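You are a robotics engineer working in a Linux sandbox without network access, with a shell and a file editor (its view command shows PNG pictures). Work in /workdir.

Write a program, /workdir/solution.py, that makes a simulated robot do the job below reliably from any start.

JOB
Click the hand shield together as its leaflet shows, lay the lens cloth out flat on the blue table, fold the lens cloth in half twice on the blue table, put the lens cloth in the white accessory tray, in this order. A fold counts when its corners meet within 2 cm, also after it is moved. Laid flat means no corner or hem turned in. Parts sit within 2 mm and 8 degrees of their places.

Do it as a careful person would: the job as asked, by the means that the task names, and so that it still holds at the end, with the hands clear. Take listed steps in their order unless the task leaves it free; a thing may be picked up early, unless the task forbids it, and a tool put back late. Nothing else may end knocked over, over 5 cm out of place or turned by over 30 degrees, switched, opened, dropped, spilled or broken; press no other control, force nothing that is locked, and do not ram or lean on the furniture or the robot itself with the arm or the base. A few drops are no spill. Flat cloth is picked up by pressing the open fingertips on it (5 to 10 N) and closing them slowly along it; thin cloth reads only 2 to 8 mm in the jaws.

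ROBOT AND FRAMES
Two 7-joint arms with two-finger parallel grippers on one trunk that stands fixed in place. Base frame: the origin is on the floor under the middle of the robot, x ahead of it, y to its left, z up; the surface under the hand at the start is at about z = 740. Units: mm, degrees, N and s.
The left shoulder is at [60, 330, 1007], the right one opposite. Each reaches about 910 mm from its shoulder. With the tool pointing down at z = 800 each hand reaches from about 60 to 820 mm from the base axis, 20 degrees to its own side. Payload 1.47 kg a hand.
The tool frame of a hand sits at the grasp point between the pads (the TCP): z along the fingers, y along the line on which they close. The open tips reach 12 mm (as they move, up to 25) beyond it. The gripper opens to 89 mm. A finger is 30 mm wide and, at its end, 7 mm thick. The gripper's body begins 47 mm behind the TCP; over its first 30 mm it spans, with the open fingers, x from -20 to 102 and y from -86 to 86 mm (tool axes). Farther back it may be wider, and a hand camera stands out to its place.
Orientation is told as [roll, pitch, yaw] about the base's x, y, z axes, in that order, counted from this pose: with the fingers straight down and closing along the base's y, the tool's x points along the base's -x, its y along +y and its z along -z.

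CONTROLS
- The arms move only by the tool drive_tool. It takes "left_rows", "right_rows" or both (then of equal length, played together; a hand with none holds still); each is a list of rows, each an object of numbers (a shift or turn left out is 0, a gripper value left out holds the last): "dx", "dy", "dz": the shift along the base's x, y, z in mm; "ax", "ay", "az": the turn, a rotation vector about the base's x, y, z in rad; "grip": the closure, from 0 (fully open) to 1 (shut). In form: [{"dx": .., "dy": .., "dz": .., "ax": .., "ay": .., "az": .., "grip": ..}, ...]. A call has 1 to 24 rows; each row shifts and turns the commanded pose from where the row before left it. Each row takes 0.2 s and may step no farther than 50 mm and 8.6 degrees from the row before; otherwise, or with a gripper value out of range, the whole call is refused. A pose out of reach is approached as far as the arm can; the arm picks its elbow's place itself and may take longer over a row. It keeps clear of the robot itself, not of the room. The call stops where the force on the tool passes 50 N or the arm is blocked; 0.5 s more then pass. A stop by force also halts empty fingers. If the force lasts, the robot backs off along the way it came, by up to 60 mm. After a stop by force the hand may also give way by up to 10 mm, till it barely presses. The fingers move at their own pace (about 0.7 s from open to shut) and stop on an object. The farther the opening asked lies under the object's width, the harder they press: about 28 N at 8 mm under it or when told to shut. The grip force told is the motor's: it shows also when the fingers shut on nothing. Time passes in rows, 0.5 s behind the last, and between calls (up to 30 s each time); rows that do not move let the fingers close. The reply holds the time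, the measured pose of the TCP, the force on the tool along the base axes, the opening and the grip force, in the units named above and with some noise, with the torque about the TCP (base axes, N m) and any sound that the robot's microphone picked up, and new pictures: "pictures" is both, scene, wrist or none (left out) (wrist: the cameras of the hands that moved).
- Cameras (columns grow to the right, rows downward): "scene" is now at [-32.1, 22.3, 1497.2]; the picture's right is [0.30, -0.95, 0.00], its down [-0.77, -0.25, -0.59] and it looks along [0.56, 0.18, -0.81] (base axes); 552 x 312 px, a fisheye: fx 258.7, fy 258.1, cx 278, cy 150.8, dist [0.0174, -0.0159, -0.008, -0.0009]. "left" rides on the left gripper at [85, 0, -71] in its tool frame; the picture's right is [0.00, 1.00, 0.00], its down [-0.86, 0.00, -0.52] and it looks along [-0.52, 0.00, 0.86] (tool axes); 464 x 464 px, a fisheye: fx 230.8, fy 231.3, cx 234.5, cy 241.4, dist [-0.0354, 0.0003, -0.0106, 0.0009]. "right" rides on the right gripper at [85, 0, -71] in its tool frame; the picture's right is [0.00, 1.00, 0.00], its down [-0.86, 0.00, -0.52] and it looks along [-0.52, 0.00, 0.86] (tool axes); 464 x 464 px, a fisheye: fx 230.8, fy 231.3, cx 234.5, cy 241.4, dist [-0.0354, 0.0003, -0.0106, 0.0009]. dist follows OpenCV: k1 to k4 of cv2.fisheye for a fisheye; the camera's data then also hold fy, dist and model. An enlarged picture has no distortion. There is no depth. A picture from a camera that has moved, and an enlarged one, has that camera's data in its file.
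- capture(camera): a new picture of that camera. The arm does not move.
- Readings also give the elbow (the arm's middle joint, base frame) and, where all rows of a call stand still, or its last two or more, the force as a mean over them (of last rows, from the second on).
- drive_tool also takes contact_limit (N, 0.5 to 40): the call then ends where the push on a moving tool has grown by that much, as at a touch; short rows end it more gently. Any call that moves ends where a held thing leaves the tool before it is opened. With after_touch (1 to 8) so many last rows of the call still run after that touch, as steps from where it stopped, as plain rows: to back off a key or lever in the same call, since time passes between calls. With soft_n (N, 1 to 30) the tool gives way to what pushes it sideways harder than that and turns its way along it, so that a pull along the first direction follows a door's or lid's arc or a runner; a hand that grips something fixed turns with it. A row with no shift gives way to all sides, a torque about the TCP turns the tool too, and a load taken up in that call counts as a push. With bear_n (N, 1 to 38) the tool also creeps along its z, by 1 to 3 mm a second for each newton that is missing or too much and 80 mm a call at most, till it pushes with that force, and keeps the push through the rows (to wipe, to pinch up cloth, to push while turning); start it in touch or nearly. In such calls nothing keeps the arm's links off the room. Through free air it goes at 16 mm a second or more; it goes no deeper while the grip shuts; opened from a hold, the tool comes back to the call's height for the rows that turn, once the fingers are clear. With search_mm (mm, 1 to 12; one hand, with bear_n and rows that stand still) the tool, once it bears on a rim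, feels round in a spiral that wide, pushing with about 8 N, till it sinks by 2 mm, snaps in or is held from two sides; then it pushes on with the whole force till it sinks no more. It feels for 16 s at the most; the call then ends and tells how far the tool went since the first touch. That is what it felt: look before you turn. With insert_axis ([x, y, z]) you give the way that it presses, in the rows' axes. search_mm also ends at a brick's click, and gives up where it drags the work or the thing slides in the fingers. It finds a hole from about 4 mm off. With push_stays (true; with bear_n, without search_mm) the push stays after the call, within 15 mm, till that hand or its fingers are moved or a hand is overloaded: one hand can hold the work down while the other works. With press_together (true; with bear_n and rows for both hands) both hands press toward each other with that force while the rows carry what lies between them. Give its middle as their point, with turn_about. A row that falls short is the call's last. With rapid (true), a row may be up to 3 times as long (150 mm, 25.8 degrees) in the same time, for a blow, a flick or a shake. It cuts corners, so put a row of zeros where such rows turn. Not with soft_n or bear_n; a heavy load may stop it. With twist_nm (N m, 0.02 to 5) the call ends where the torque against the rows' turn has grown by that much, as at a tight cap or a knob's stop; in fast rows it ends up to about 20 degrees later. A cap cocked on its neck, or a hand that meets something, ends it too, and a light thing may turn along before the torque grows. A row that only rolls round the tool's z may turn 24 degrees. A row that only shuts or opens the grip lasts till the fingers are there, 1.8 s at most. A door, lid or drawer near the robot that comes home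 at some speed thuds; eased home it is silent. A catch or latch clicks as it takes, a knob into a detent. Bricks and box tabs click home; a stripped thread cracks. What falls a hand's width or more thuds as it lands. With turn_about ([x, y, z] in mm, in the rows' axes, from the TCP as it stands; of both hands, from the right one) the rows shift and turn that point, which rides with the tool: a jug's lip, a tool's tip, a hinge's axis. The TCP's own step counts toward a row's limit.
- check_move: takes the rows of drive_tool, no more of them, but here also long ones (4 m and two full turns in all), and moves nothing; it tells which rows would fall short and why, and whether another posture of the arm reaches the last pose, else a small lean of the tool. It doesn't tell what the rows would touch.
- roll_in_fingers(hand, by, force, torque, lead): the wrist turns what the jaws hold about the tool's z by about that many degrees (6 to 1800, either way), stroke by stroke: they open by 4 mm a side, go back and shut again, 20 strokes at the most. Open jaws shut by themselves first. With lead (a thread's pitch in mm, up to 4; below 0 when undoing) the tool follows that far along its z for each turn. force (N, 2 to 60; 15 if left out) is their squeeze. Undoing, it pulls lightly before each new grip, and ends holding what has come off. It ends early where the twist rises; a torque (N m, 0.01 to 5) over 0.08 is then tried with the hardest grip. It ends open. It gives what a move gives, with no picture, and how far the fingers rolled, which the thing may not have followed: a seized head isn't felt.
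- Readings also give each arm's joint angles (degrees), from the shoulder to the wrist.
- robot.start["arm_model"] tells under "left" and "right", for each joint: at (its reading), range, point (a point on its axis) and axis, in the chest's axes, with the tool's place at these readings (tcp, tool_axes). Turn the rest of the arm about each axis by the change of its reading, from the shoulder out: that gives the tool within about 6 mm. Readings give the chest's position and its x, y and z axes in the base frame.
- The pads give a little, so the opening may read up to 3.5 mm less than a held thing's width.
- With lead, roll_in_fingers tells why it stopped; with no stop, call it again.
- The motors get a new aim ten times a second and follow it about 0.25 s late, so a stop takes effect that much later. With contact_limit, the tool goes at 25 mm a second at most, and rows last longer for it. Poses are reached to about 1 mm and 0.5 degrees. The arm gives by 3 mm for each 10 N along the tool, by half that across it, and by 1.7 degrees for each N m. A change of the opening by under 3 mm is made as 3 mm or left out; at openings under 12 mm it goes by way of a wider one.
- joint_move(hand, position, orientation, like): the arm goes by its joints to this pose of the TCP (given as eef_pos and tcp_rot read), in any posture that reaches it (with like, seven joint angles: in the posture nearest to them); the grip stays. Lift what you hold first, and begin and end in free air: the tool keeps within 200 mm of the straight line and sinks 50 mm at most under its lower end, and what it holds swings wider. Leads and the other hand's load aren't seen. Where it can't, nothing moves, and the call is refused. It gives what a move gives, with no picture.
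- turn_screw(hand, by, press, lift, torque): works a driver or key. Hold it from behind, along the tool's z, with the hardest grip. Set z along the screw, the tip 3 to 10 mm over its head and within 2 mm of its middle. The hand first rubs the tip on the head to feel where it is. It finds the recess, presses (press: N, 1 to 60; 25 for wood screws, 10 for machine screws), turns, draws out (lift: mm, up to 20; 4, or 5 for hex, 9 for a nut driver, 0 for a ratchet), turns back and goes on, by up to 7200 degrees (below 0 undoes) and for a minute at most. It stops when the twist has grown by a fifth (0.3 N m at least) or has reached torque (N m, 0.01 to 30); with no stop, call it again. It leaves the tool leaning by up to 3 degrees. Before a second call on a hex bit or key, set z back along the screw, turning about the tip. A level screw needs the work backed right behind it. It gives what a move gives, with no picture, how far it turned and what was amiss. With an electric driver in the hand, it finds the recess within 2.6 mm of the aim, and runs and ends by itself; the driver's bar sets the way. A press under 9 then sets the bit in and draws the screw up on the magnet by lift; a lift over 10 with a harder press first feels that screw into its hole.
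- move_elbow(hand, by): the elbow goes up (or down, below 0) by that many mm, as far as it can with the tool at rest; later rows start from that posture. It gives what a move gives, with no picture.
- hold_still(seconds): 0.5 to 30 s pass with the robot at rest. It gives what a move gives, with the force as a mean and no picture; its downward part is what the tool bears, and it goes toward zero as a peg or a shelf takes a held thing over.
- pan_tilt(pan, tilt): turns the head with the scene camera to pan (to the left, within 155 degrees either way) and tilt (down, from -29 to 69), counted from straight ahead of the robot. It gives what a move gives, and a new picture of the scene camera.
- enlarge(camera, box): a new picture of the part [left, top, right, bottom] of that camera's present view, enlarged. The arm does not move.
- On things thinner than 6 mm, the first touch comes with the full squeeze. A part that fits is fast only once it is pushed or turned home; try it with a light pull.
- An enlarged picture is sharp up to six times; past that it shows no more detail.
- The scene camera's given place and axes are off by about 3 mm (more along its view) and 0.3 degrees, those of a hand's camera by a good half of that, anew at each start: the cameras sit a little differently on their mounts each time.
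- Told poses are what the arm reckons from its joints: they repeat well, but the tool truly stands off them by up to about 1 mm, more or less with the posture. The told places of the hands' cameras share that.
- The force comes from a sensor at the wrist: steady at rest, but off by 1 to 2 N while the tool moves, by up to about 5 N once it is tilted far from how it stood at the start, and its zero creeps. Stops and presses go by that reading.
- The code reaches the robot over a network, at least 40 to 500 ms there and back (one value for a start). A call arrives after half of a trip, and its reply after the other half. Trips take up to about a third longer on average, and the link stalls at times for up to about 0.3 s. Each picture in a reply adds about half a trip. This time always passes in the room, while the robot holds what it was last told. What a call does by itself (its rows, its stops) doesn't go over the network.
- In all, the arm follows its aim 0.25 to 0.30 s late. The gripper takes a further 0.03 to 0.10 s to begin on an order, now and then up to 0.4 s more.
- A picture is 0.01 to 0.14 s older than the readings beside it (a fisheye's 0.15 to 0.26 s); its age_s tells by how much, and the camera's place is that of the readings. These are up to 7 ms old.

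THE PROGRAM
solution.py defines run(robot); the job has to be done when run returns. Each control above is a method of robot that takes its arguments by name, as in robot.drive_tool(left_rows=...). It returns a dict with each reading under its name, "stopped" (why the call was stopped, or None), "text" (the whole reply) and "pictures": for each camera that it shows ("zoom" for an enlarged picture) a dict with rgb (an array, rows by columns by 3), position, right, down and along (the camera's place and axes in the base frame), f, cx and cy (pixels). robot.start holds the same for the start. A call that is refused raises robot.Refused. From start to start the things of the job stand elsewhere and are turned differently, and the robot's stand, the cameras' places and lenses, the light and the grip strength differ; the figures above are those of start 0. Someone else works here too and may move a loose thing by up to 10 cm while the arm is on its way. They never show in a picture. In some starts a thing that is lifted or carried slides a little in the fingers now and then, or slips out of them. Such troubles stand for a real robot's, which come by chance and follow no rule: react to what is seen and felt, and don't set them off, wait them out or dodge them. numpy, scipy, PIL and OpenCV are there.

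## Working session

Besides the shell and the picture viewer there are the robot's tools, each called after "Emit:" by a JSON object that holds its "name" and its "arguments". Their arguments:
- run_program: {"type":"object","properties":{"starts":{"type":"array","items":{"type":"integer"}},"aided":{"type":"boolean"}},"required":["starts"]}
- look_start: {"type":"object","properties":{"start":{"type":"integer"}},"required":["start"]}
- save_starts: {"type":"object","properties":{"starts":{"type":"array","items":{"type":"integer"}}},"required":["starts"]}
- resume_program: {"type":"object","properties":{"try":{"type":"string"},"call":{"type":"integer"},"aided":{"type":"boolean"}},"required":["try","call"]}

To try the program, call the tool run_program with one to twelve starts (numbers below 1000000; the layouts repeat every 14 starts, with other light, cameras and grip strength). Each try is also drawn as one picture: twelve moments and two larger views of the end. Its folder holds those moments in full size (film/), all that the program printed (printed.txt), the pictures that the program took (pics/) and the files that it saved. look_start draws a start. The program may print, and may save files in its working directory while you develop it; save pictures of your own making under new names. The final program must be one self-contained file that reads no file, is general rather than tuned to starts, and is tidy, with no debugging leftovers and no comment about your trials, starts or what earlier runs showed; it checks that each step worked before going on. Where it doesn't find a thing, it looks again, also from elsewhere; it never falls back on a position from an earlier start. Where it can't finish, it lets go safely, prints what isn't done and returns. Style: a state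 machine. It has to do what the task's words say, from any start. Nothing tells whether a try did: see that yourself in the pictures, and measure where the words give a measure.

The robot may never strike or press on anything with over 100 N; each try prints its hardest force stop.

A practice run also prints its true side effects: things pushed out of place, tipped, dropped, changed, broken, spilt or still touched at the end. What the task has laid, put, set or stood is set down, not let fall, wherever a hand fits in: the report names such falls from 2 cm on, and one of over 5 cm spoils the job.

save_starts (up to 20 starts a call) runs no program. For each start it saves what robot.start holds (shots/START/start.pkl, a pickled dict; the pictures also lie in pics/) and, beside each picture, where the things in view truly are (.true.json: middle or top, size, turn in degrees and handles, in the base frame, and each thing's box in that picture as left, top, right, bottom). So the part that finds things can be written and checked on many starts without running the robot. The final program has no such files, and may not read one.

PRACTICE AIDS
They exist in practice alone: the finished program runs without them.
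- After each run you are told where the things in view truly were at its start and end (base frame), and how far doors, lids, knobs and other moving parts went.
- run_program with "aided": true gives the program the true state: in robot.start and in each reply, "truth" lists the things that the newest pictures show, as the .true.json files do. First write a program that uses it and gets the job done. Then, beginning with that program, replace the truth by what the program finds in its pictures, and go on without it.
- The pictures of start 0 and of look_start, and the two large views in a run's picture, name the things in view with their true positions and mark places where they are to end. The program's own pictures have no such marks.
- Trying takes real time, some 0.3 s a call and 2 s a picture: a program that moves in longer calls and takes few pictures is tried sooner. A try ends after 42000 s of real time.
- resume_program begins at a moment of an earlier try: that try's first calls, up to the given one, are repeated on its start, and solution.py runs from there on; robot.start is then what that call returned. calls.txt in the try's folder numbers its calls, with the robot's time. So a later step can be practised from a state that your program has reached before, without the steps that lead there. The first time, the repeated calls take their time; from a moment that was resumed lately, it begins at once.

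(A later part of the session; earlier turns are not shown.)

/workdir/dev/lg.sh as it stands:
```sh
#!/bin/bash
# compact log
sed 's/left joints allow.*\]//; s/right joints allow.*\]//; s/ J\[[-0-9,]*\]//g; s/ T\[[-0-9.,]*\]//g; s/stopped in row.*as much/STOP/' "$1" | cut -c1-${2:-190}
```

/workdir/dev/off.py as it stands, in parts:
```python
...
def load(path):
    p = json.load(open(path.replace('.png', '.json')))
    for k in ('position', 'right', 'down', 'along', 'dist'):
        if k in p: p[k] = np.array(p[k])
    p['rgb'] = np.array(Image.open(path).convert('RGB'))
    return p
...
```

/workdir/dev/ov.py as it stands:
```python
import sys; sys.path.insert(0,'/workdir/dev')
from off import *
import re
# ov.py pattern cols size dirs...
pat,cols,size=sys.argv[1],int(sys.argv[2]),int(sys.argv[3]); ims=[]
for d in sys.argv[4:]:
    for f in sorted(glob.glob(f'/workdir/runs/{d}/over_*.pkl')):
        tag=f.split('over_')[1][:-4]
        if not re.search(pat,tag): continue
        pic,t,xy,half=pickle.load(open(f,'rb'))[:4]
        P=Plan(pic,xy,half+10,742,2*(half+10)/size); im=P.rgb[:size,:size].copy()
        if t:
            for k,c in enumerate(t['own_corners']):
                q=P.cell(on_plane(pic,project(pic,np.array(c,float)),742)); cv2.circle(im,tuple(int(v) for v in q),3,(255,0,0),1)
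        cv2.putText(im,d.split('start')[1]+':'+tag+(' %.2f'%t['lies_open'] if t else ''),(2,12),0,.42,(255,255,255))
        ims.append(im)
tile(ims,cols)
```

View /workdir/pics/m.png

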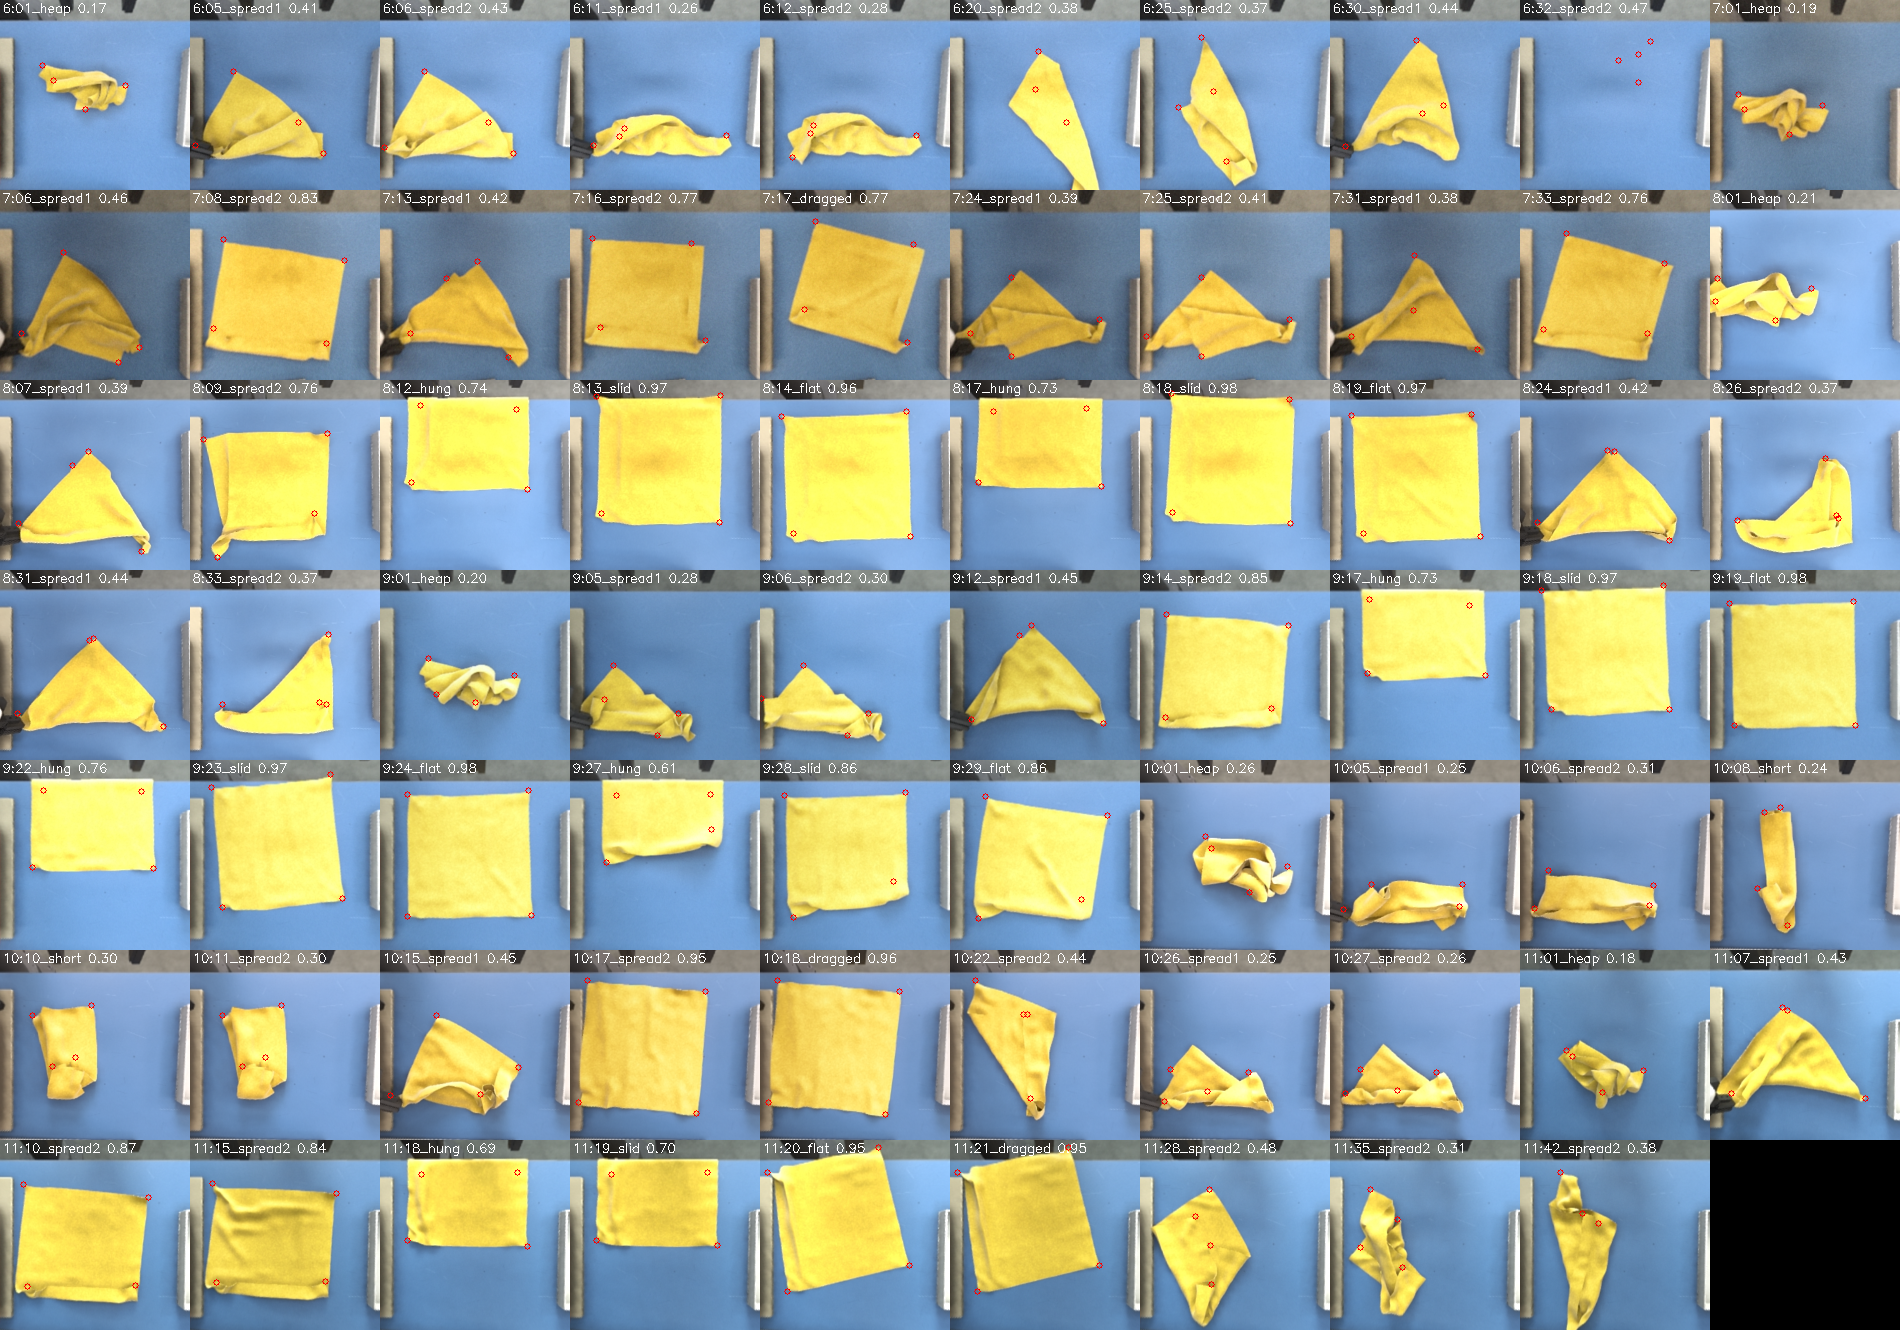

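```bash
cd /workdir; python3 dev/ov.py 'hung|flat|slid' 4 440 013_start8 013_start4 ; cp pics/m.png pics/m1.png; python3 dev/ov.py 'flat|fold|_E' 4 440 013_start2 013_start9;  for k in 0 1 3 4 5 7 8 9 11; do echo "== $k"; grep -E "^(GRIP|hem|TROUBLE)" runs/013_start$k/log.txt | sed 's/\[.*\]//' | awk '{ if ($1=="GRIP") printf "%s%s ", substr($2,1,1), $5; else if ($1=="hem") printf "<%s %s>\n", $2, $NF; else printf "[%s] ", $0}'; done
```

```text
== 0
<175 0.23>
l3.2 r2.2 l0.0 l1.4 <264 0.75>
<260 0.74>
l2.2 r0.0 r0.0 r0.0 [TROUBLE pinch] <40 0.46>
l1.4 r2.5 l2.2 <60 0.47>
l2.9 l3.6 r8.3 l2.5 == 1
<142 0.25>
l2.9 r2.1 l0.4 l2.5 <256 0.75>
<261 0.75>
l2.5 r2.1 l2.1 <241 0.72>
<241 0.72>
l2.5 r1.5 l2.5 <278 0.35>
l10.1 r2.9 [TROUBLE corner too near] <244 0.51>
l3.2 r2.5 [TROUBLE corner too near] == 3
<217 0.28>
l1.9 r0.0 r1.9 l1.9 <290 0.75>
r1.5 l1.5 <272 0.88>
<293 0.9>
r2.2 l1.9 <238 0.85>
<240 0.85>
l0.0 l0.4 l1.5 r0.0 r1.5 l0.7 l1.9 == 4
<203 0.19>
l2.4 r1.6 l1.6 <287 0.87>
r2.0 l1.6 <288 1.0>
r2.4 l2.0 <289 0.93>
l2.0 r1.6 [TROUBLE corner too near] <240 0.36>
l1.6 r2.0 l2.4 <316 0.38>
l2.4 r2.8 l2.4 == 5
<232 0.2>
l4.5 r2.0 l2.0 <253 0.77>
<264 0.78>
l2.0 r0.0 r2.5 l2.8 <195 0.34>
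l7.3 r2.5 l2.5 <291 0.82>
l2.5 r2.0 l2.0 == 7
<219 0.2>
l2.0 r2.4 l2.4 <286 0.87>
l2.0 r2.0 l0.0 l6.8 <265 0.81>
<264 0.79>
l2.0 r0.4 r1.5 [TROUBLE corner too near] <240 0.44>
l2.0 r2.0 l2.0 == 8
<251 0.24>
l2.1 r0.0 r1.5 l2.1 <298 0.81>
r2.1 l2.1 <297 1.02>
r2.1 l2.1 <287 1.02>
l2.1 r2.5 l2.9 <278 0.4>
l2.9 r2.1 l2.9 == 9
<227 0.2>
l2.3 r2.0 [TROUBLE corner too near] <279 0.33>
l2.0 r2.3 l2.3 <288 0.86>
r2.0 l1.6 <291 1.0>
r2.0 l2.0 <285 0.98>
r2.0 l2.0 == 11
<196 0.18>
l1.6 r2.6 l0.0 l1.9 <291 0.89>
r1.9 l0.0 l0.6 l0.0 [TROUBLE pinch] <288 0.86>
r1.9 l1.9 <260 0.96>
<262 0.96>
l1.9 r0.0 r0.0 r0.0 [TROUBLE pinch] <164 0.49>
l1.9 r0.0 r0.0 r0.0 [TROUBLE pinch] <55 0.31>
l1.9 r0.0 r0.0 r0.0 [TROUBLE pinch] 
```

View /workdir/pics/m1.png

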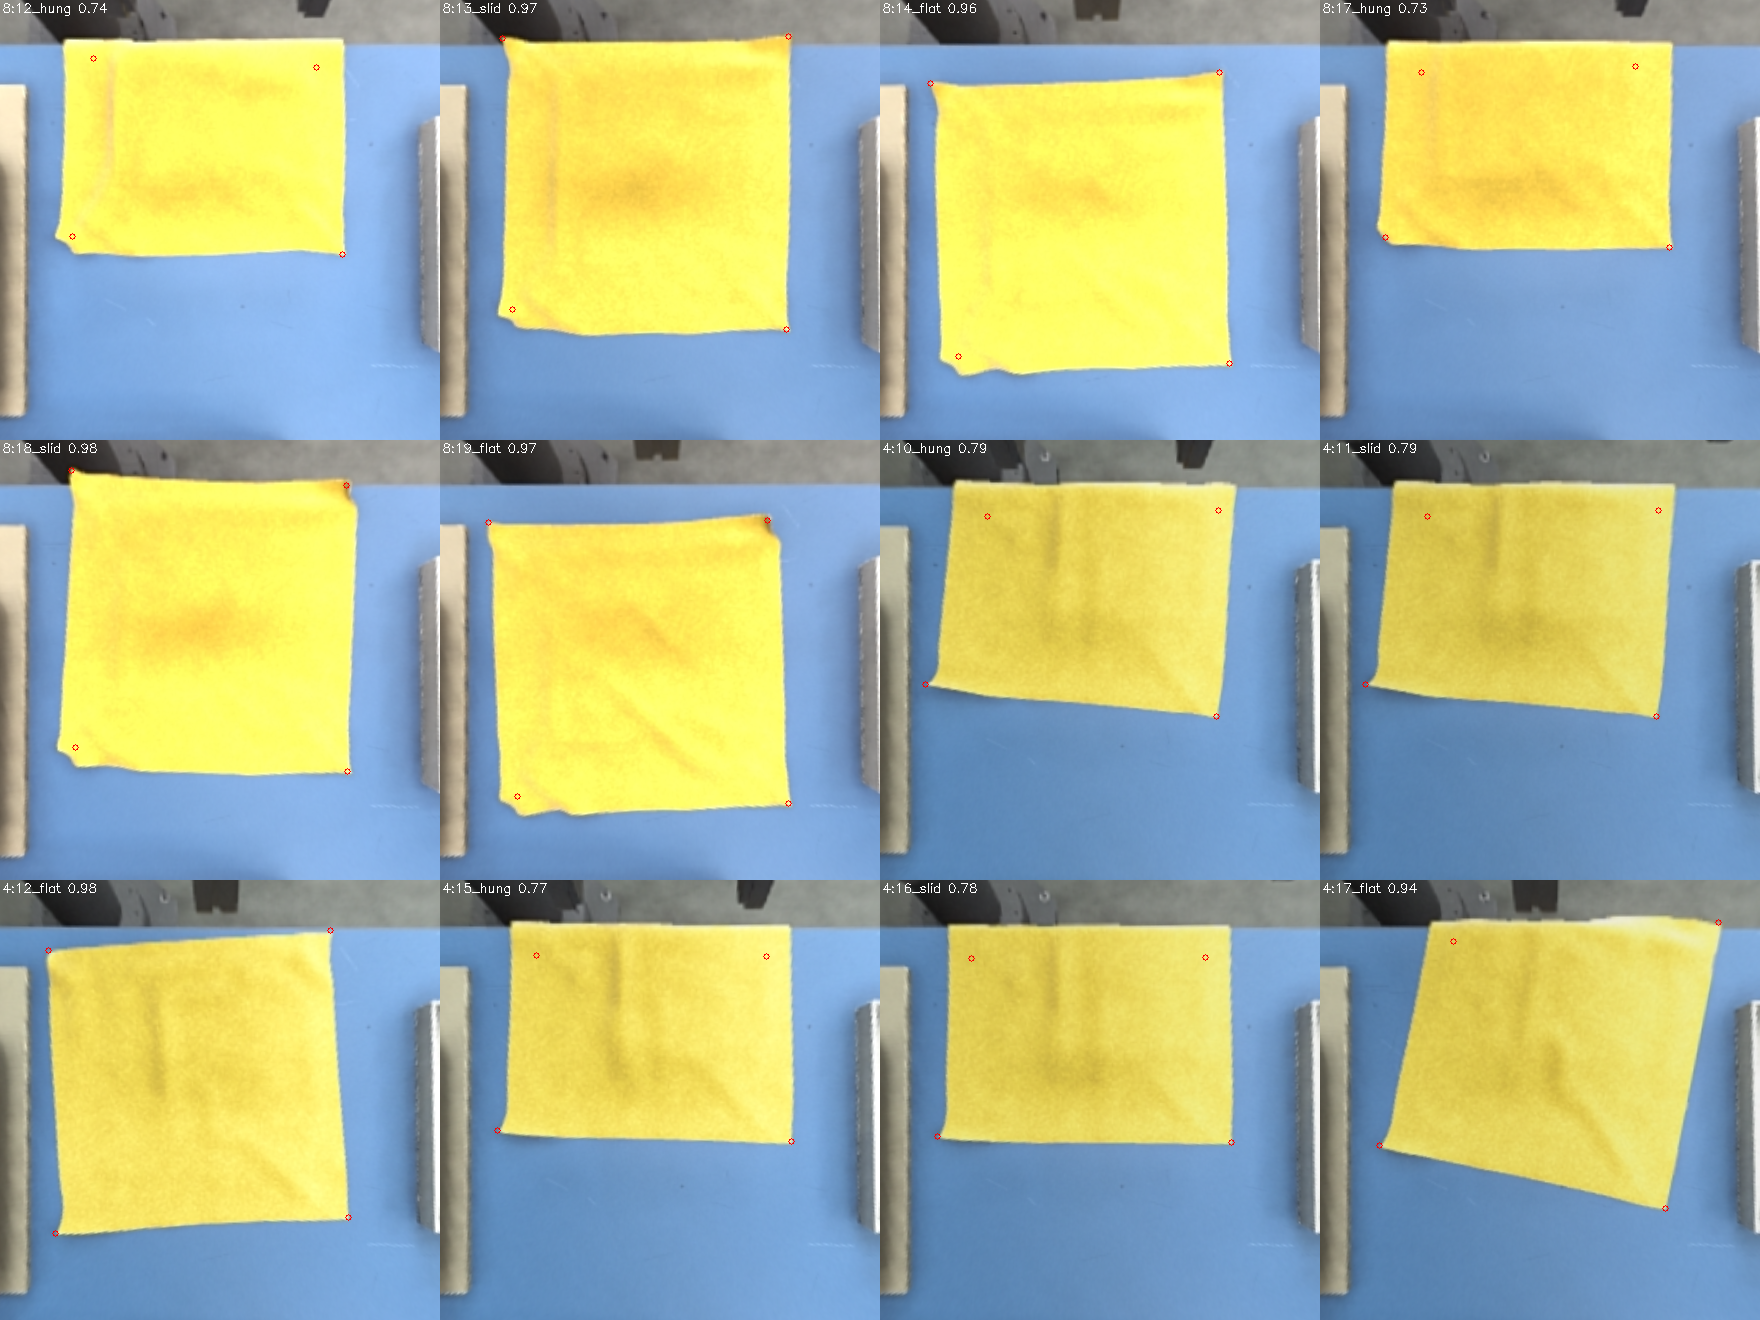

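View /workdir/pics/m.png

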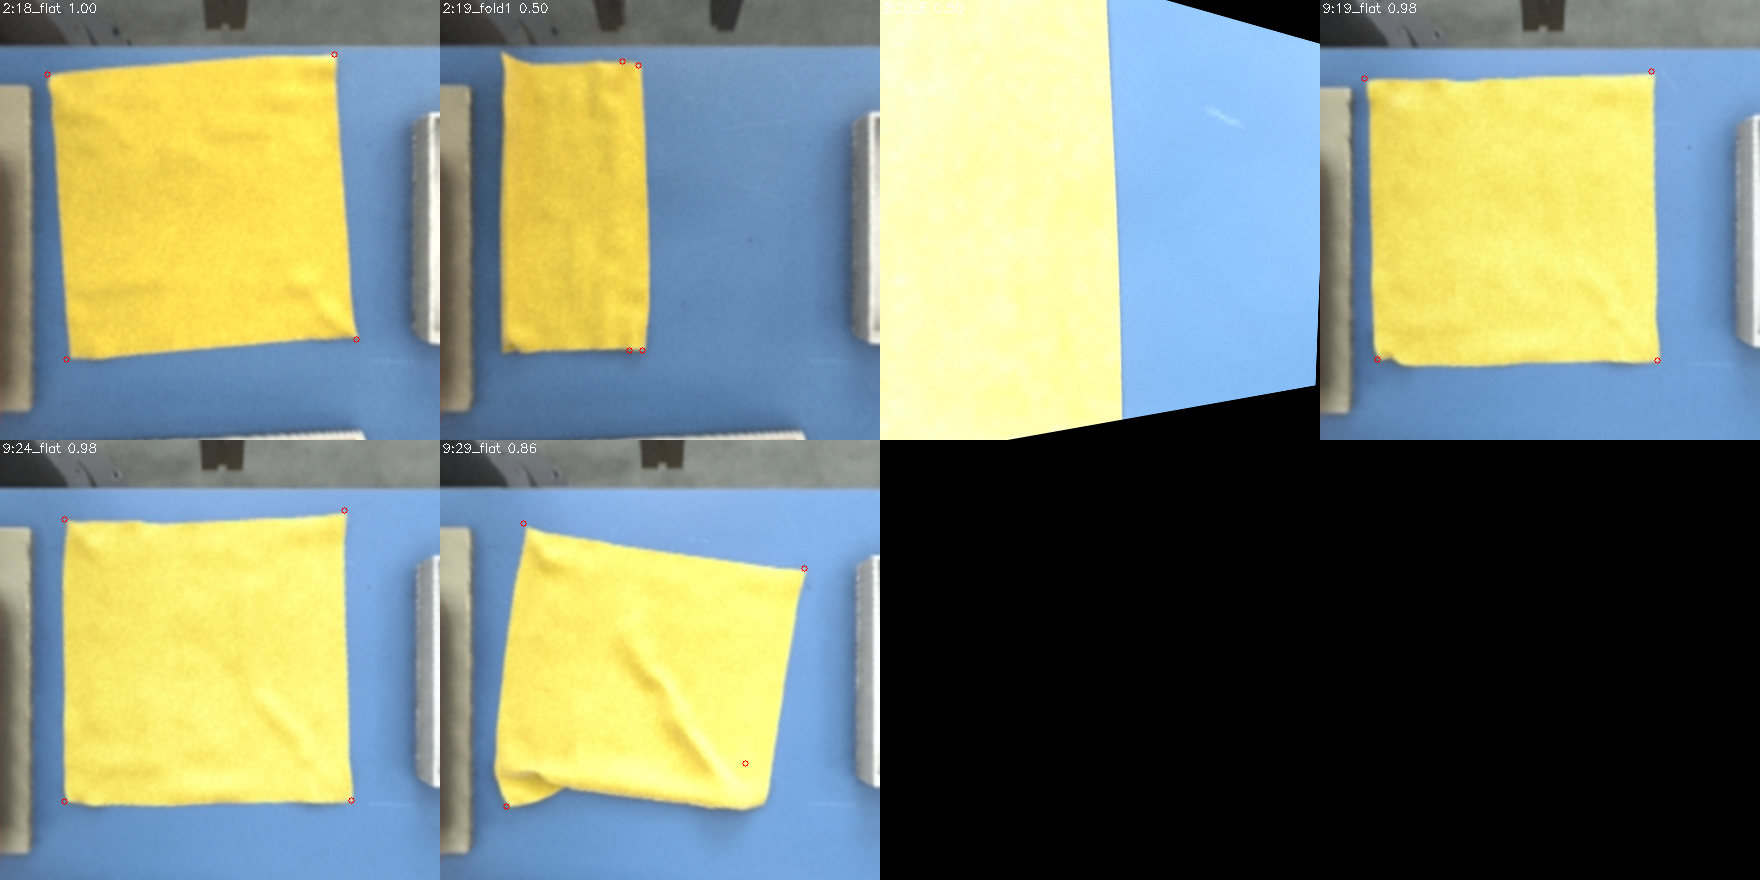

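```bash
cd /workdir; grep -E "cloth|GRIP" runs/013_start8/log.txt | sed -n 1,45p | cut -c1-170; echo; grep -n "REACH\|reach\|BLOCK\|block" runs/013_start*/log.txt | sed 's/ F\[[^]]*\]//g; s/ T\[[^]]*\]//g' | cut -c1-330 | head -50
```

```text
   cloth heap [[549, 383, 741], [624, 298, 742], [525, 169, 755], [575, 186, 791]] 797.0 0.21
GRIP left [559. 214. 742. 180.   8.   0.] 42 -> 2.1 27.5
   cloth tail [[434, 174, 741], [338, 341, 668], [405, 258, 741], [623, 292, 801]] 818.0 0.37
   cloth tail [[508, 199, 742], [327, 334, 730], [464, 276, 741], [647, 330, 843]] 860.0 0.39
   cloth tail [[587, 236, 743], [387, 347, 741], [533, 308, 741], [672, 369, 885]] 902.0 0.36
   cloth Ar [[587, 236, 743], [387, 347, 741], [533, 308, 741], [672, 369, 885]] 902.0 0.36
GRIP right [420. 344. 746. 237.  14.  21.] 40 -> 0.0 20.9
   cloth Ar [[572, 241, 742], [380, 357, 744], [522, 315, 741], [672, 369, 885]] 902.0 0.35
GRIP right [416. 354. 746. 237.  14.  21.] 45 -> 1.5 27.7
   cloth spread1 [[518, 313, 741], [646, 202, 773], [483, 351, 741], [716, 473, 754]] 807.0 0.39
   cloth Dl [[518, 313, 741], [646, 202, 773], [483, 351, 741], [716, 473, 754]] 807.0 0.39
GRIP left [520. 352. 743. 183.  12.   1.] 40 -> 2.1 27.6
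   cloth spread2 [[456, 176, 744], [717, 223, 774], [630, 437, 743], [447, 464, 757]] 775.0 0.76
   cloth layr [[456, 176, 744], [717, 223, 774], [630, 437, 743], [447, 464, 757]] 775.0 0.76
   cloth layl [[456, 176, 744], [717, 223, 774], [630, 437, 743], [447, 464, 757]] 775.0 0.76
GRIP right [476. 211. 745. 237.  11.  17.] 40 -> 2.1 28.1
GRIP left [467. 442. 743. 135.   8.  -8.] 40 -> 2.1 4.7
   cloth laid0 [[309, 214, 761], [558, 216, 741], [575, 492, 744], [300, 457, 754]] 763.0 0.82
   cloth hung [[340, 212, 671], [557, 216, 741], [575, 492, 744], [349, 487, 667]] 752.0 0.74
   cloth slid [[362, 212, 755], [632, 216, 741], [651, 495, 746], [359, 494, 754]] 755.0 0.97
   cloth flat [[406, 201, 755], [680, 222, 741], [686, 499, 744], [394, 486, 753]] 755.0 0.96
   cloth layr [[406, 201, 755], [680, 222, 741], [686, 499, 744], [394, 486, 753]] 755.0 0.96
   cloth layl [[406, 201, 755], [680, 222, 741], [686, 499, 744], [394, 486, 753]] 755.0 0.96
GRIP right [435. 224. 745. 237.  11.  17.] 40 -> 2.1 27.8
GRIP left [420. 463. 743. 135.   8.  -8.] 40 -> 2.1 4.5
   cloth laid0 [[302, 203, 752], [560, 209, 741], [575, 499, 744], [313, 483, 764]] 764.0 0.85
   cloth hung [[349, 215, 652], [558, 209, 741], [568, 499, 745], [345, 487, 662]] 750.0 0.73
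   cloth slid [[350, 219, 749], [630, 219, 741], [653, 497, 745], [373, 489, 763]] 763.0 0.98
   cloth flat [[403, 197, 751], [680, 221, 741], [686, 498, 744], [406, 471, 762]] 762.0 0.97
GRIP left [409. 452. 742. 180.   8.   0.] 42 -> 2.1 28.0
   cloth tail [[403, 231, 753], [341, 302, 656], [395, 387, 745], [621, 306, 810]] 812.0 0.55
   cloth tail [[476, 244, 752], [333, 295, 738], [438, 398, 745], [646, 345, 852]] 854.0 0.59
   cloth tail [[550, 268, 752], [401, 300, 750], [490, 417, 745], [671, 383, 894]] 896.0 0.55
   cloth Ar [[550, 268, 752], [401, 300, 750], [490, 417, 745], [671, 383, 894]] 896.0 0.55
GRIP right [432. 301. 746. 237.  14.  21.] 40 -> 2.5 4.6
   cloth spread1 [[481, 350, 741], [639, 207, 785], [483, 366, 741], [683, 486, 772]] 800.0 0.42
   cloth Dl [[481, 350, 741], [639, 207, 785], [483, 366, 741], [683, 486, 772]] 800.0 0.42
GRIP left [511. 358. 743. 196.  12.   3.] 40 -> 2.9 27.9
   cloth spread2 [[636, 442, 746], [643, 216, 761], [644, 447, 741], [503, 414, 761]] 771.0 0.37
GRIP left [669. 228. 742. 180.   8.   0.] 42 -> 2.9 7.0
   cloth tail [[399, 337, 750], [587, 306, 813], [397, 317, 742], [364, 229, 698]] 814.0 0.38
   cloth tail [[445, 347, 750], [612, 344, 855], [446, 327, 742], [360, 215, 740]] 856.0 0.4
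   cloth tail [[503, 370, 750], [637, 381, 897], [506, 350, 742], [435, 227, 741]] 897.0 0.37
   cloth Ar [[503, 370, 750], [637, 382, 897], [506, 350, 742], [435, 227, 741]] 897.0 0.37
GRIP right [464. 239. 746. 237.  14.  21.] 40 -> 2.1 4.7

runs/013_start0/log.txt:30:t54.2 r [378.2,484.2,766.0] [-1.2,58.2,-114.8] w2.2/28.1 J[68,94,-1,23,-11,3,14]  right hand out of reach, approached as far as the arm can: row 1 (row 1: the arm is stretched; short by 0.0 mm and 0.0 degrees)
runs/013_start0/log.txt:93:t152.0 r [354.8,513.1,855.5] [-2.0,62.5,-115.4] w40.0/0.0 J[68,89,3,21,-28,7,26]  right hand out of reach, approached as far as the arm can: row 7 (row 7: the arm is stretched; short by 4.0 mm and 1.0 degrees)
runs/013_start0/log.txt:97:t154.6 r [354.4,510.5,835.5] [-1.4,61.7,-114.9] w40.0/0.0 J[71,90,-5,22,-11,5,19]  right hand out of reach, approached as far as the arm can: row 2 (row 2: the arm is stretched; short by 22.0 mm and 1.0 degrees)
runs/013_start0/log.txt:98:t155.6  right hand out of reach, approached as far as the arm can: row 1 (row 1: the arm is stretched; short by 0.0 mm and 0.0 degrees)
runs/013_start0/log.txt:99:t157.1 r [354.5,510.7,834.5] [-1.9,61.3,-115.4] w0.0/21.2 J[71,90,-7,23,-6,5,16]  right hand out of reach, approached as far as the arm can: row 2 (row 2: the arm is stretched; short by 0.0 mm and 0.0 degrees)
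runs/013_start0/log.txt:102:t159.8 r [355.1,513.8,852.5] [-1.7,63.8,-115.2] w45.4/0.2 J[73,89,-12,23,0,3,14]  right hand out of reach, approached as far as the arm can: row 2 (row 2: the arm is stretched; short by 7.0 mm and 0.0 degrees)
runs/013_start0/log.txt:106:t162.4 r [354.6,509.2,831.1] [-2.0,62.4,-115.4] w45.4/0.1 J[73,89,-11,27,0,1,13]  right hand out of reach, approached as far as the arm can: row 2 (row 2: the arm is stretched; short by 22.0 mm and 1.0 degrees)
runs/013_start0/log.txt:107:t163.3  right hand out of reach, approached as far as the arm can: row 1 (row 1: the arm is stretched; short by 0.0 mm and 0.0 degrees)
runs/013_start0/log.txt:108:t164.9 r [355.2,509.2,830.4] [-1.9,62.4,-115.3] w0.0/19.9 J[73,89,-11,26,0,2,13]  right hand out of reach, approached as far as the arm can: row 2 (row 2: the arm is stretched; short by 0.0 mm and 0.0 degrees)
runs/013_start0/log.txt:111:t167.5 r [355.9,513.2,851.5] [-1.9,62.4,-115.3] w50.0/0.1 J[72,90,-11,21,0,6,12]  right hand out of reach, approached as far as the arm can: row 2 (row 2: the arm is stretched; short by 8.0 mm and 2.0 degrees)
runs/013_start0/log.txt:115:t170.9 r [355.4,505.8,819.3] [-1.5,60.4,-115.0] w50.0/0.0 J[72,94,-11,17,0,8,12]  right hand out of reach, approached as far as the arm can: row 2 (row 2: the arm is stretched; short by 12.0 mm and 1.0 degrees)
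runs/013_start0/log.txt:116:t171.8  right hand out of reach, approached as far as the arm can: row 1 (row 1: the arm is stretched; short by 0.0 mm and 0.0 degrees)
runs/013_start0/log.txt:117:t173.4 r [355.4,506.5,818.4] [-1.5,60.4,-115.1] w0.0/21.4 J[72,92,-11,22,0,5,12]  right hand out of reach, approached as far as the arm can: row 2 (row 2: the arm is stretched; short by 0.0 mm and 0.0 degrees)
runs/013_start11/log.txt:129:t173.0 r [320.6,101.6,885.0] [-1.2,31.9,-126.4] w44.8/0.0 J[-115,-13,176,113,174,-21,-168]  right hand out of reach, approached as far as the arm can: row 3 (row 3: joint 3, 5 at its end (1 is at the shoulder); short by 31.0 mm and 5.0 degrees)
runs/013_start11/log.txt:169:t229.9 r [329.5,74.8,892.6] [-0.3,32.8,-126.4] w44.8/0.1 J[-118,-9,176,118,175,-19,-171]  right hand out of reach, approached as far as the arm can: row 1 (row 1: joint 3, 5 at its end (1 is at the shoulder); short by 4.0 mm and 1.0 degrees)
runs/013_start11/log.txt:179:t236.8 r [331.7,79.9,891.7] [0.2,32.5,-125.7] w39.7/0.0 J[-118,-10,176,117,175,-20,-172]  right hand out of reach, approached as far as the arm can: row 1 (row 1: joint 3, 5 at its end (1 is at the shoulder); short by 31.0 mm and 5.0 degrees)
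runs/013_start11/log.txt:183:t238.7 r [334.8,85.1,889.4] [1.2,32.5,-124.4] w39.7/0.2 J[-117,-11,175,115,174,-20,-171]  right hand out of reach, approached as far as the arm can: row 1 (row 1: joint 3, 5 at its end (1 is at the shoulder); short by 33.0 mm and 5.0 degrees)
runs/013_start11/log.txt:188:t243.6 r [343.1,97.9,894.9] [3.0,31.8,-121.6] w44.8/0.1 J[-117,-14,176,111,174,-23,-174]  right hand out of reach, approached as far as the arm can: row 1 (row 1: joint 3, 5, 7 at its end (1 is at the shoulder); short by 24.0 mm and 4.0 degrees)
runs/013_start11/log.txt:192:t245.4 r [344.3,101.5,892.7] [3.0,31.8,-121.6] w44.8/0.2 J[-117,-15,176,110,174,-23,-173]  right hand out of reach, approached as far as the arm can: row 1 (row 1: joint 3, 5, 7 at its end (1 is at the shoulder); short by 40.0 mm and 7.0 degrees)
runs/013_start11/log.txt:197:t250.0 r [348.0,107.6,899.1] [3.3,31.6,-121.3] w49.6/0.0 J[-117,-16,176,107,174,-24,-174]  right hand out of reach, approached as far as the arm can: row 1 (row 1: joint 3, 5, 7 at its end (1 is at the shoulder); short by 36.0 mm and 7.0 degrees)
runs/013_start11/log.txt:201:t251.9 r [348.9,111.1,897.3] [3.3,31.6,-121.3] w49.6/0.0 J[-117,-16,176,107,174,-24,-173]  right hand out of reach, approached as far as the arm can: row 1 (row 1: joint 3, 5, 7 at its end (1 is at the shoulder); short by 39.0 mm and 7.0 degrees)
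runs/013_start11/log.txt:208:t260.0 r [340.3,94.0,969.6] [3.4,31.5,-121.8] w45.1/0.0 J[-116,-9,175,104,174,-34,-174]  right hand out of reach, approached as far as the arm can: row 1 (row 1: joint 3, 5, 7 at its end (1 is at the shoulder); short by 18.0 mm and 1.0 degrees)
runs/013_start11/log.txt:221:t284.8 r [341.2,77.4,956.6] [2.5,32.2,-123.2] w45.1/0.0 J[-117,-6,174,110,176,-31,-176]  right hand out of reach, approached as far as the arm can: row 1 (row 1: joint 3, 5, 7 at its end (1 is at the shoulder); short by 12.0 mm and 1.0 degrees)
runs/013_start11/log.txt:231:t291.9 r [342.2,79.2,955.2] [2.5,32.1,-123.2] w40.0/0.1 J[-117,-7,174,109,176,-31,-176]  right hand out of reach, approached as far as the arm can: row 1 (row 1: joint 3, 5, 7 at its end (1 is at the shoulder); short by 29.0 mm and 6.0 degrees)
runs/013_start11/log.txt:235:t293.9 r [342.6,81.4,952.6] [3.0,31.8,-123.0] w40.0/0.1 J[-116,-8,173,109,175,-31,-175]  right hand out of reach, approached as far as the arm can: row 1 (row 1: joint 3, 5, 7 at its end (1 is at the shoulder); short by 34.0 mm and 6.0 degrees)
runs/013_start11/log.txt:240:t299.0 r [346.5,87.6,958.3] [3.0,31.9,-123.0] w44.8/0.0 J[-116,-9,173,106,175,-32,-175]  right hand out of reach, approached as far as the arm can: row 1 (row 1: joint 3, 5, 7 at its end (1 is at the shoulder); short by 28.0 mm and 6.0 degrees)
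runs/013_start11/log.txt:244:t300.9 r [346.7,90.2,955.4] [3.0,31.9,-123.0] w44.8/0.2 J[-116,-9,173,106,175,-32,-175]  right hand out of reach, approached as far as the arm can: row 1 (row 1: joint 3, 5, 7 at its end (1 is at the shoulder); short by 34.0 mm and 6.0 degrees)
runs/013_start11/log.txt:249:t306.1 r [350.3,96.7,960.3] [3.2,31.7,-122.9] w49.6/0.1 J[-115,-11,172,103,175,-33,-175]  right hand out of reach, approached as far as the arm can: row 1 (row 1: joint 3, 5, 7 at its end (1 is at the shoulder); short by 27.0 mm and 6.0 degrees)
runs/013_start11/log.txt:253:t308.1 r [350.7,98.1,957.3] [3.2,31.6,-122.5] w49.6/0.0 J[-116,-11,173,103,176,-33,-176]  right hand out of reach, approached as far as the arm can: row 1 (row 1: joint 3, 5, 7 at its end (1 is at the shoulder); short by 33.0 mm and 6.0 degrees)
runs/013_start11/log.txt:260:t314.9 r [342.2,82.0,1030.2] [3.2,31.7,-123.6] w44.5/0.0 J[-114,-6,171,98,175,-43,-175]  right hand out of reach, approached as far as the arm can: row 1 (row 1: joint 3, 5, 7 at its end (1 is at the shoulder); short by 18.0 mm and 1.0 degrees)
runs/013_start11/log.txt:273:t334.6 r [342.5,65.2,1000.4] [2.3,32.4,-124.6] w44.5/0.0 J[-115,-3,171,107,176,-37,-176]  right hand out of reach, approached as far as the arm can: row 2 (row 2: joint 3, 5, 7 at its end (1 is at the shoulder); short by 35.0 mm and 1.0 degrees)
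runs/013_start11/log.txt:283:t340.9 r [343.8,68.3,998.4] [2.3,32.3,-124.6] w39.7/0.1 J[-116,-4,172,106,176,-37,-176]  right hand out of reach, approached as far as the arm can: row 1 (row 1: joint 3, 5, 7 at its end (1 is at the shoulder); short by 32.0 mm and 6.0 degrees)
runs/013_start11/log.txt:287:t342.8 r [343.6,70.7,994.4] [2.7,32.1,-124.3] w39.7/0.1 J[-115,-4,172,106,175,-37,-175]  right hand out of reach, approached as far as the arm can: row 1 (row 1: joint 3, 5, 7 at its end (1 is at the shoulder); short by 36.0 mm and 6.0 degrees)
runs/013_start11/log.txt:292:t347.3 r [347.4,78.0,997.9] [2.8,32.0,-124.1] w45.1/0.1 J[-115,-6,172,103,176,-37,-176]  right hand out of reach, approached as far as the arm can: row 1 (row 1: joint 3, 5, 7 at its end (1 is at the shoulder); short by 31.0 mm and 6.0 degrees)
runs/013_start11/log.txt:296:t349.2 r [347.7,80.2,995.2] [2.8,32.0,-124.1] w45.1/0.0 J[-115,-6,172,103,176,-37,-175]  right hand out of reach, approached as far as the arm can: row 1 (row 1: joint 3, 5, 7 at its end (1 is at the shoulder); short by 36.0 mm and 6.0 degrees)
runs/013_start11/log.txt:301:t353.9 r [350.3,86.3,999.2] [3.2,31.7,-123.6] w49.6/0.0 J[-115,-8,172,101,176,-39,-176]  right hand out of reach, approached as far as the arm can: row 1 (row 1: joint 3, 5, 7 at its end (1 is at the shoulder); short by 30.0 mm and 6.0 degrees)
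runs/013_start11/log.txt:305:t355.8 r [350.5,88.4,996.4] [3.2,31.7,-123.6] w49.6/0.1 J[-115,-8,172,101,176,-38,-175]  right hand out of reach, approached as far as the arm can: row 1 (row 1: joint 3, 5, 7 at its end (1 is at the shoulder); short by 36.0 mm and 6.0 degrees)
runs/013_start11/log.txt:312:t363.3  right hand out of reach, approached as far as the arm can: row 1 (row 1: joint 3, 5, 7 at its end (1 is at the shoulder); short by 26.0 mm and 0.0 degrees)
runs/013_start3/log.txt:198:t281.4 r [387.5,488.0,820.0] [16.2,66.4,-79.7] w40.0/0.1 J[51,96,60,33,-41,1,-33] stopped in row 4 (right hand): the arm was blocked (forearm on somethi the right forearm leant on something, up to 55 N | hardest press of base, trunk or arm so far: 54 N | stops so far: 1
runs/013_start3/log.txt:200:t284.0 r [387.4,493.1,815.6] [15.9,66.1,-79.5] w0.0/22.8 J[58,98,59,22,-21,6,-51]  right hand out of reach, approached as far as the arm can: row 2 (row 2: the arm is stretched; short by 0.0 mm and 0.0 degrees) | the right forearm leant on something, up to 10 N | hardest press of base, trunk or arm so
runs/013_start3/log.txt:208:t289.8  right hand out of reach, approached as far as the arm can: row 1 (row 1: the arm is stretched; short by 0.0 mm and 0.0 degrees) | hardest press of base, trunk or arm so far: 54 N | stops so far: 1
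runs/013_start3/log.txt:209:t295.4 r [374.8,485.2,765.4] [10.6,63.8,-83.1] w1.5/28.1 J[59,100,57,22,-13,6,-57]  right hand out of reach, approached as far as the arm can: row 1 (row 1: the arm is stretched; short by 0.0 mm and 0.0 degrees) | hardest press of base, trunk or arm so far: 54 N | stops so far: 1
runs/013_start6/log.txt:113:t164.3 r [405.6,476.7,779.4] [-0.2,58.0,-114.3] w40.0/0.0 J[66,94,1,23,-8,4,7]  right hand out of reach, approached as far as the arm can: row 4 (row 4: the arm is stretched; short by 12.0 mm and 0.0 degrees)
runs/013_start6/log.txt:114:t165.2  right hand out of reach, approached as far as the arm can: row 1 (row 1: the arm is stretched; short by 0.0 mm and 0.0 degrees)
runs/013_start6/log.txt:115:t166.6 r [405.6,476.7,778.1] [-0.1,58.0,-114.2] w0.0/21.4 J[66,93,0,23,-4,4,5]  right hand out of reach, approached as far as the arm can: row 2 (row 2: the arm is stretched; short by 0.0 mm and 0.0 degrees)
runs/013_start6/log.txt:122:t171.7 r [408.4,476.6,782.1] [-0.5,58.2,-114.6] w45.3/0.0 J[66,94,-1,21,0,5,2]  right hand out of reach, approached as far as the arm can: row 4 (row 4: the arm is stretched; short by 13.0 mm and 0.0 degrees)
runs/013_start6/log.txt:123:t172.6 r [408.4,476.2,780.2] [-0.5,58.1,-114.5] w45.3/0.1 J[66,95,-1,21,0,5,2]  right hand out of reach, approached as far as the arm can: row 1 (row 1: the arm is stretched; short by 0.0 mm and 0.0 degrees)
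runs/013_start6/log.txt:124:t174.0 r [408.4,475.9,779.7] [-0.5,58.1,-114.5] w0.0/22.5 J[66,94,-1,22,0,5,2]  right hand out of reach, approached as far as the arm can: row 2 (row 2: the arm is stretched; short by 0.0 mm and 0.0 degrees)
runs/013_start6/log.txt:131:t179.4 r [410.8,474.8,779.9] [0.4,58.0,-113.7] w50.4/0.1 J[66,95,-1,20,0,5,1]  right hand out of reach, approached as far as the arm can: row 4 (row 4: the arm is stretched; short by 13.0 mm and 0.0 degrees)
runs/013_start6/log.txt:132:t180.3  right hand out of reach, approached as far as the arm can: row 1 (row 1: the arm is stretched; short by 0.0 mm and 0.0 degrees)
```

```bash
cd /workdir; python3 - <<'E'
import pickle
p=pickle.load(open('runs/013_start8/over_14_flat.pkl','rb'))
print(p[1])
E
dev/lg.sh runs/013_start2/log.txt 200 | tail -62
```

```text
{'name': 'lens cloth', 'centre': [544.0, 348.0, 741.0], 'corners': [[681.0, 207.0, 743.0], [686.0, 499.0, 744.0], [394.0, 486.0, 753.0], [406.0, 201.0, 755.0]], 'top_z': 755.0, 'own_corners': [[406.0, 201.0, 755.0], [680.0, 222.0, 741.0], [686.0, 499.0, 744.0], [394.0, 486.0, 753.0]], 'lies_open': 0.96}
t158.8 l [494.5,648.9,770.3] [-0.1,-0.3,-179.8] F[0.3,0.2,0.0] w0.0/20.0  
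t160.4 l [540.8,645.2,765.9] [-0.2,-0.3,-179.9] F[-0.8,-0.5,4.0] w0.0/19.2  
t161.3 l [540.7,645.3,804.2] [-0.2,-0.2,-179.9] F[0.4,0.3,0.2] w0.0/19.4  
t163.4 l [508.6,396.2,769.9] [0.1,0.3,-180.0] F[0.0,-0.2,-0.1] w0.0/20.0  
t165.4 l [584.7,389.4,765.7] [0.2,0.2,179.9] F[-0.6,0.0,3.2] w0.0/19.6  
t166.3 l [584.2,389.9,805.4] [0.2,0.3,180.0] F[0.2,-0.1,-0.2] w0.0/19.5  
t169.1 l [422.0,516.3,1010.3] [-0.2,5.9,179.9] F[0.4,0.2,0.2] w0.0/19.5  
t170.7  
   cloth slid [[571, 657, 746], [289, 621, 723], [318, 330, 741], [608, 363, 741]] 746.0 0.99
t173.9 l [546.7,638.4,770.7] [-0.1,0.2,179.9] F[0.2,-0.1,0.1] w0.0/19.6  
t175.7 l [610.9,638.6,765.6] [-0.1,0.2,179.9] F[-1.0,0.1,3.9] w0.0/19.6  
t176.6 l [610.3,638.4,805.1] [-0.2,0.1,179.9] F[-0.1,-0.1,0.4] w0.0/19.6  
t178.8 l [582.0,387.3,769.0] [-0.1,-0.2,179.9] F[0.6,-0.1,0.3] w0.0/19.6  
t180.2 l [609.7,387.0,765.8] [-0.1,-0.2,179.9] F[-0.7,-0.2,2.1] w0.0/20.2  
t181.0 l [608.5,387.0,804.2] [-0.1,-0.1,-180.0] F[-0.1,0.0,0.1] w0.0/19.8  
t183.1 l [420.2,517.2,1007.5] [0.3,6.0,-179.9] F[0.2,-0.3,-0.4] w0.0/19.9  
t184.7  
   cloth flat [[611, 656, 746], [320, 635, 741], [341, 341, 741], [633, 360, 741]] 747.0 1.0
flat? area 1.007 corners [[342, 344], [321, 634], [608, 658], [630, 364]] sides [289. 291. 288. 294.] bows [4. 5. 3. 5.] angles [108. 101.  92. 107.]
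t188.5 l [464.3,631.2,875.2] [-0.1,-11.8,-85.7] F[0.4,0.3,0.2] w0.0/19.7 r [485.5,353.9,877.7] [0.0,42.0,-86.0] F[0.3,-0.8,0.8] w45.6/0.1  
t190.5 l [465.5,632.2,771.1] [0.3,-12.1,-85.7] F[0.4,0.1,0.4] w43.7/0.2 r [486.1,349.7,772.7] [0.0,41.9,-86.0] F[0.3,-0.9,1.0] w45.6/0.0  
t191.5 l [466.4,630.8,767.2] [0.5,-12.1,-85.8] F[-0.4,0.1,3.9] w43.7/0.4 r [486.6,352.0,770.4] [0.0,41.9,-86.0] F[0.2,-1.1,0.9] w45.6/0.1  
t193.7 l [466.1,631.0,767.7] [0.3,-11.7,-85.5] F[-0.3,0.2,7.2] w2.0/28.0 r [486.8,355.8,770.8] [0.3,42.1,-85.9] F[0.2,-2.4,6.4] w1.7/28.1  
t195.7 l [464.6,630.0,778.3] [0.2,-11.9,-85.5] F[0.4,0.3,0.2] w2.0/28.2 r [485.5,355.8,781.2] [0.0,41.9,-86.0] F[0.3,-1.0,0.8] w1.7/27.5  
GRIP right [485. 370. 749. 274.  -3.  42.] 44 -> 1.7 27.5
GRIP left [466. 626. 743. 274.   1. -12.] 44 -> 2.0 28.2
t200.7 l [609.7,506.3,930.0] [-10.4,-0.2,179.9] F[-1.8,-0.2,0.0] w2.0/28.1 r [353.0,488.1,917.6] [-60.2,5.4,176.9] F[2.3,-1.4,1.0] w1.7/27.5  
t203.9 l [609.3,363.6,777.1] [-22.2,-0.1,-180.0] F[-1.5,-0.4,-0.2] w2.0/27.6 r [354.7,360.9,775.8] [-26.1,0.1,-179.9] F[1.5,-0.4,0.5] w1.7/27.9  
t206.7 l [609.5,352.1,845.1] [-22.1,-0.1,-180.0] F[-0.3,-0.4,-0.4] w26.0/0.1 r [354.9,347.4,841.5] [-26.0,0.1,-179.9] F[-0.1,-0.6,0.4] w25.5/0.0  
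t209.8 r [330.6,91.9,1014.0] [0.0,0.1,-134.8] F[-0.6,0.2,0.0] w25.5/0.1  
t211.8 l [421.5,518.0,1011.0] [-0.3,6.1,179.9] F[0.0,-0.3,-0.1] w26.0/0.0  
t212.6  
   cloth fold1 [[624, 486, 741], [624, 500, 741], [331, 495, 741], [327, 479, 741]] 771.0 0.5
fold1? area 0.518 corners [[319, 358], [332, 496], [622, 500], [624, 356]] sides [305. 139. 290. 144.] bows [4. 8. 8. 2.] angles [ 78. 118. 106. 102.]
t215.8 l [477.3,489.1,868.5] [-0.2,-17.9,-92.0] F[-0.1,0.7,0.3] w26.0/0.0  
t216.6  
   cloth E [[624, 486, 741], [624, 500, 741], [331, 495, 741], [327, 479, 741]] 771.0 0.5
E hem [1.5 4.  5.5]
t218.0 l [477.3,494.7,775.1] [-0.1,-17.9,-92.1] F[0.2,0.7,0.6] w44.0/0.0  
t219.0 l [477.4,492.7,769.4] [-0.1,-17.9,-92.1] F[0.2,0.5,0.5] w44.0/0.1  
t220.8 l [477.8,492.6,769.2] [-0.1,-17.7,-92.1] F[-1.7,0.8,9.1] w2.0/27.3  
t222.0 l [476.6,491.0,780.9] [-0.1,-17.7,-92.1] F[0.3,1.0,0.3] w2.0/27.8  
GRIP left [476. 484. 744. 268.  -1. -18.] 44 -> 2.0 27.8
   cloth E lifted [[624, 486, 741], [604, 513, 741], [349, 510, 741], [328, 480, 741]] 767.0 0.49
t222.9 l [476.5,482.6,771.1] [0.1,-18.2,-92.6] F[0.3,0.9,0.2] w2.0/28.0  
t224.6 l [477.2,482.2,770.0] [0.1,-18.1,-92.6] F[0.4,0.6,0.2] w50.1/0.0  
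t225.4 l [476.1,481.4,804.2] [0.1,-18.1,-92.6] F[0.0,0.7,0.2] w50.1/0.0  
t226.9 l [476.4,493.3,772.9] [-0.2,-18.2,-92.0] F[0.1,0.5,0.5] w44.0/0.0  
t227.9 l [475.7,491.8,768.4] [-0.1,-18.2,-92.0] F[0.2,0.7,1.6] w44.0/0.1  
t233.7 l [478.0,491.7,769.5] [0.1,-18.0,-92.2] F[1.0,0.1,7.6] w2.5/4.5  
t234.9 l [476.1,490.4,780.2] [-0.3,-18.1,-92.1] F[0.2,0.9,-0.1] w2.5/5.0  
GRIP left [476. 484. 744. 268.  -1. -18.] 44 -> 2.5 5.0
   cloth E lifted [[613, 495, 741], [598, 516, 741], [349, 510, 741], [326, 478, 741]] 770.0 0.48
t236.0 l [476.3,482.8,771.4] [0.1,-18.1,-92.3] F[0.2,0.8,0.4] w2.5/5.1  
t237.6 l [476.2,482.0,769.6] [0.1,-18.0,-92.3] F[0.0,0.7,0.4] w50.4/0.1  
t238.6 l [475.4,481.5,804.7] [0.2,-18.0,-92.2] F[0.3,0.4,0.1] w50.4/0.1  
t239.6 l [476.7,494.0,774.5] [0.2,-18.1,-92.3] F[0.4,0.7,0.7] w44.5/0.1  
t240.6 l [476.7,491.8,768.4] [0.2,-18.0,-92.2] F[0.1,0.9,1.0] w44.5/0.1  
t242.2 l [478.3,491.4,768.8] [0.2,-18.0,-92.3] F[0.8,0.0,7.8] w0.0/19.8  
t243.6 l [476.2,490.4,779.9] [-0.1,-18.0,-92.1] F[0.5,0.4,0.4] w0.0/20.2 stopped in row 3 (left hand): the held thing left the tool; the comman 
GRIP left [476. 484. 744. 268.  -1. -18.] 44 -> 0.0 20.2
   cloth E lifted [[599, 506, 741], [580, 525, 741], [339, 502, 741], [319, 470, 741]] 765.0 0.47
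```

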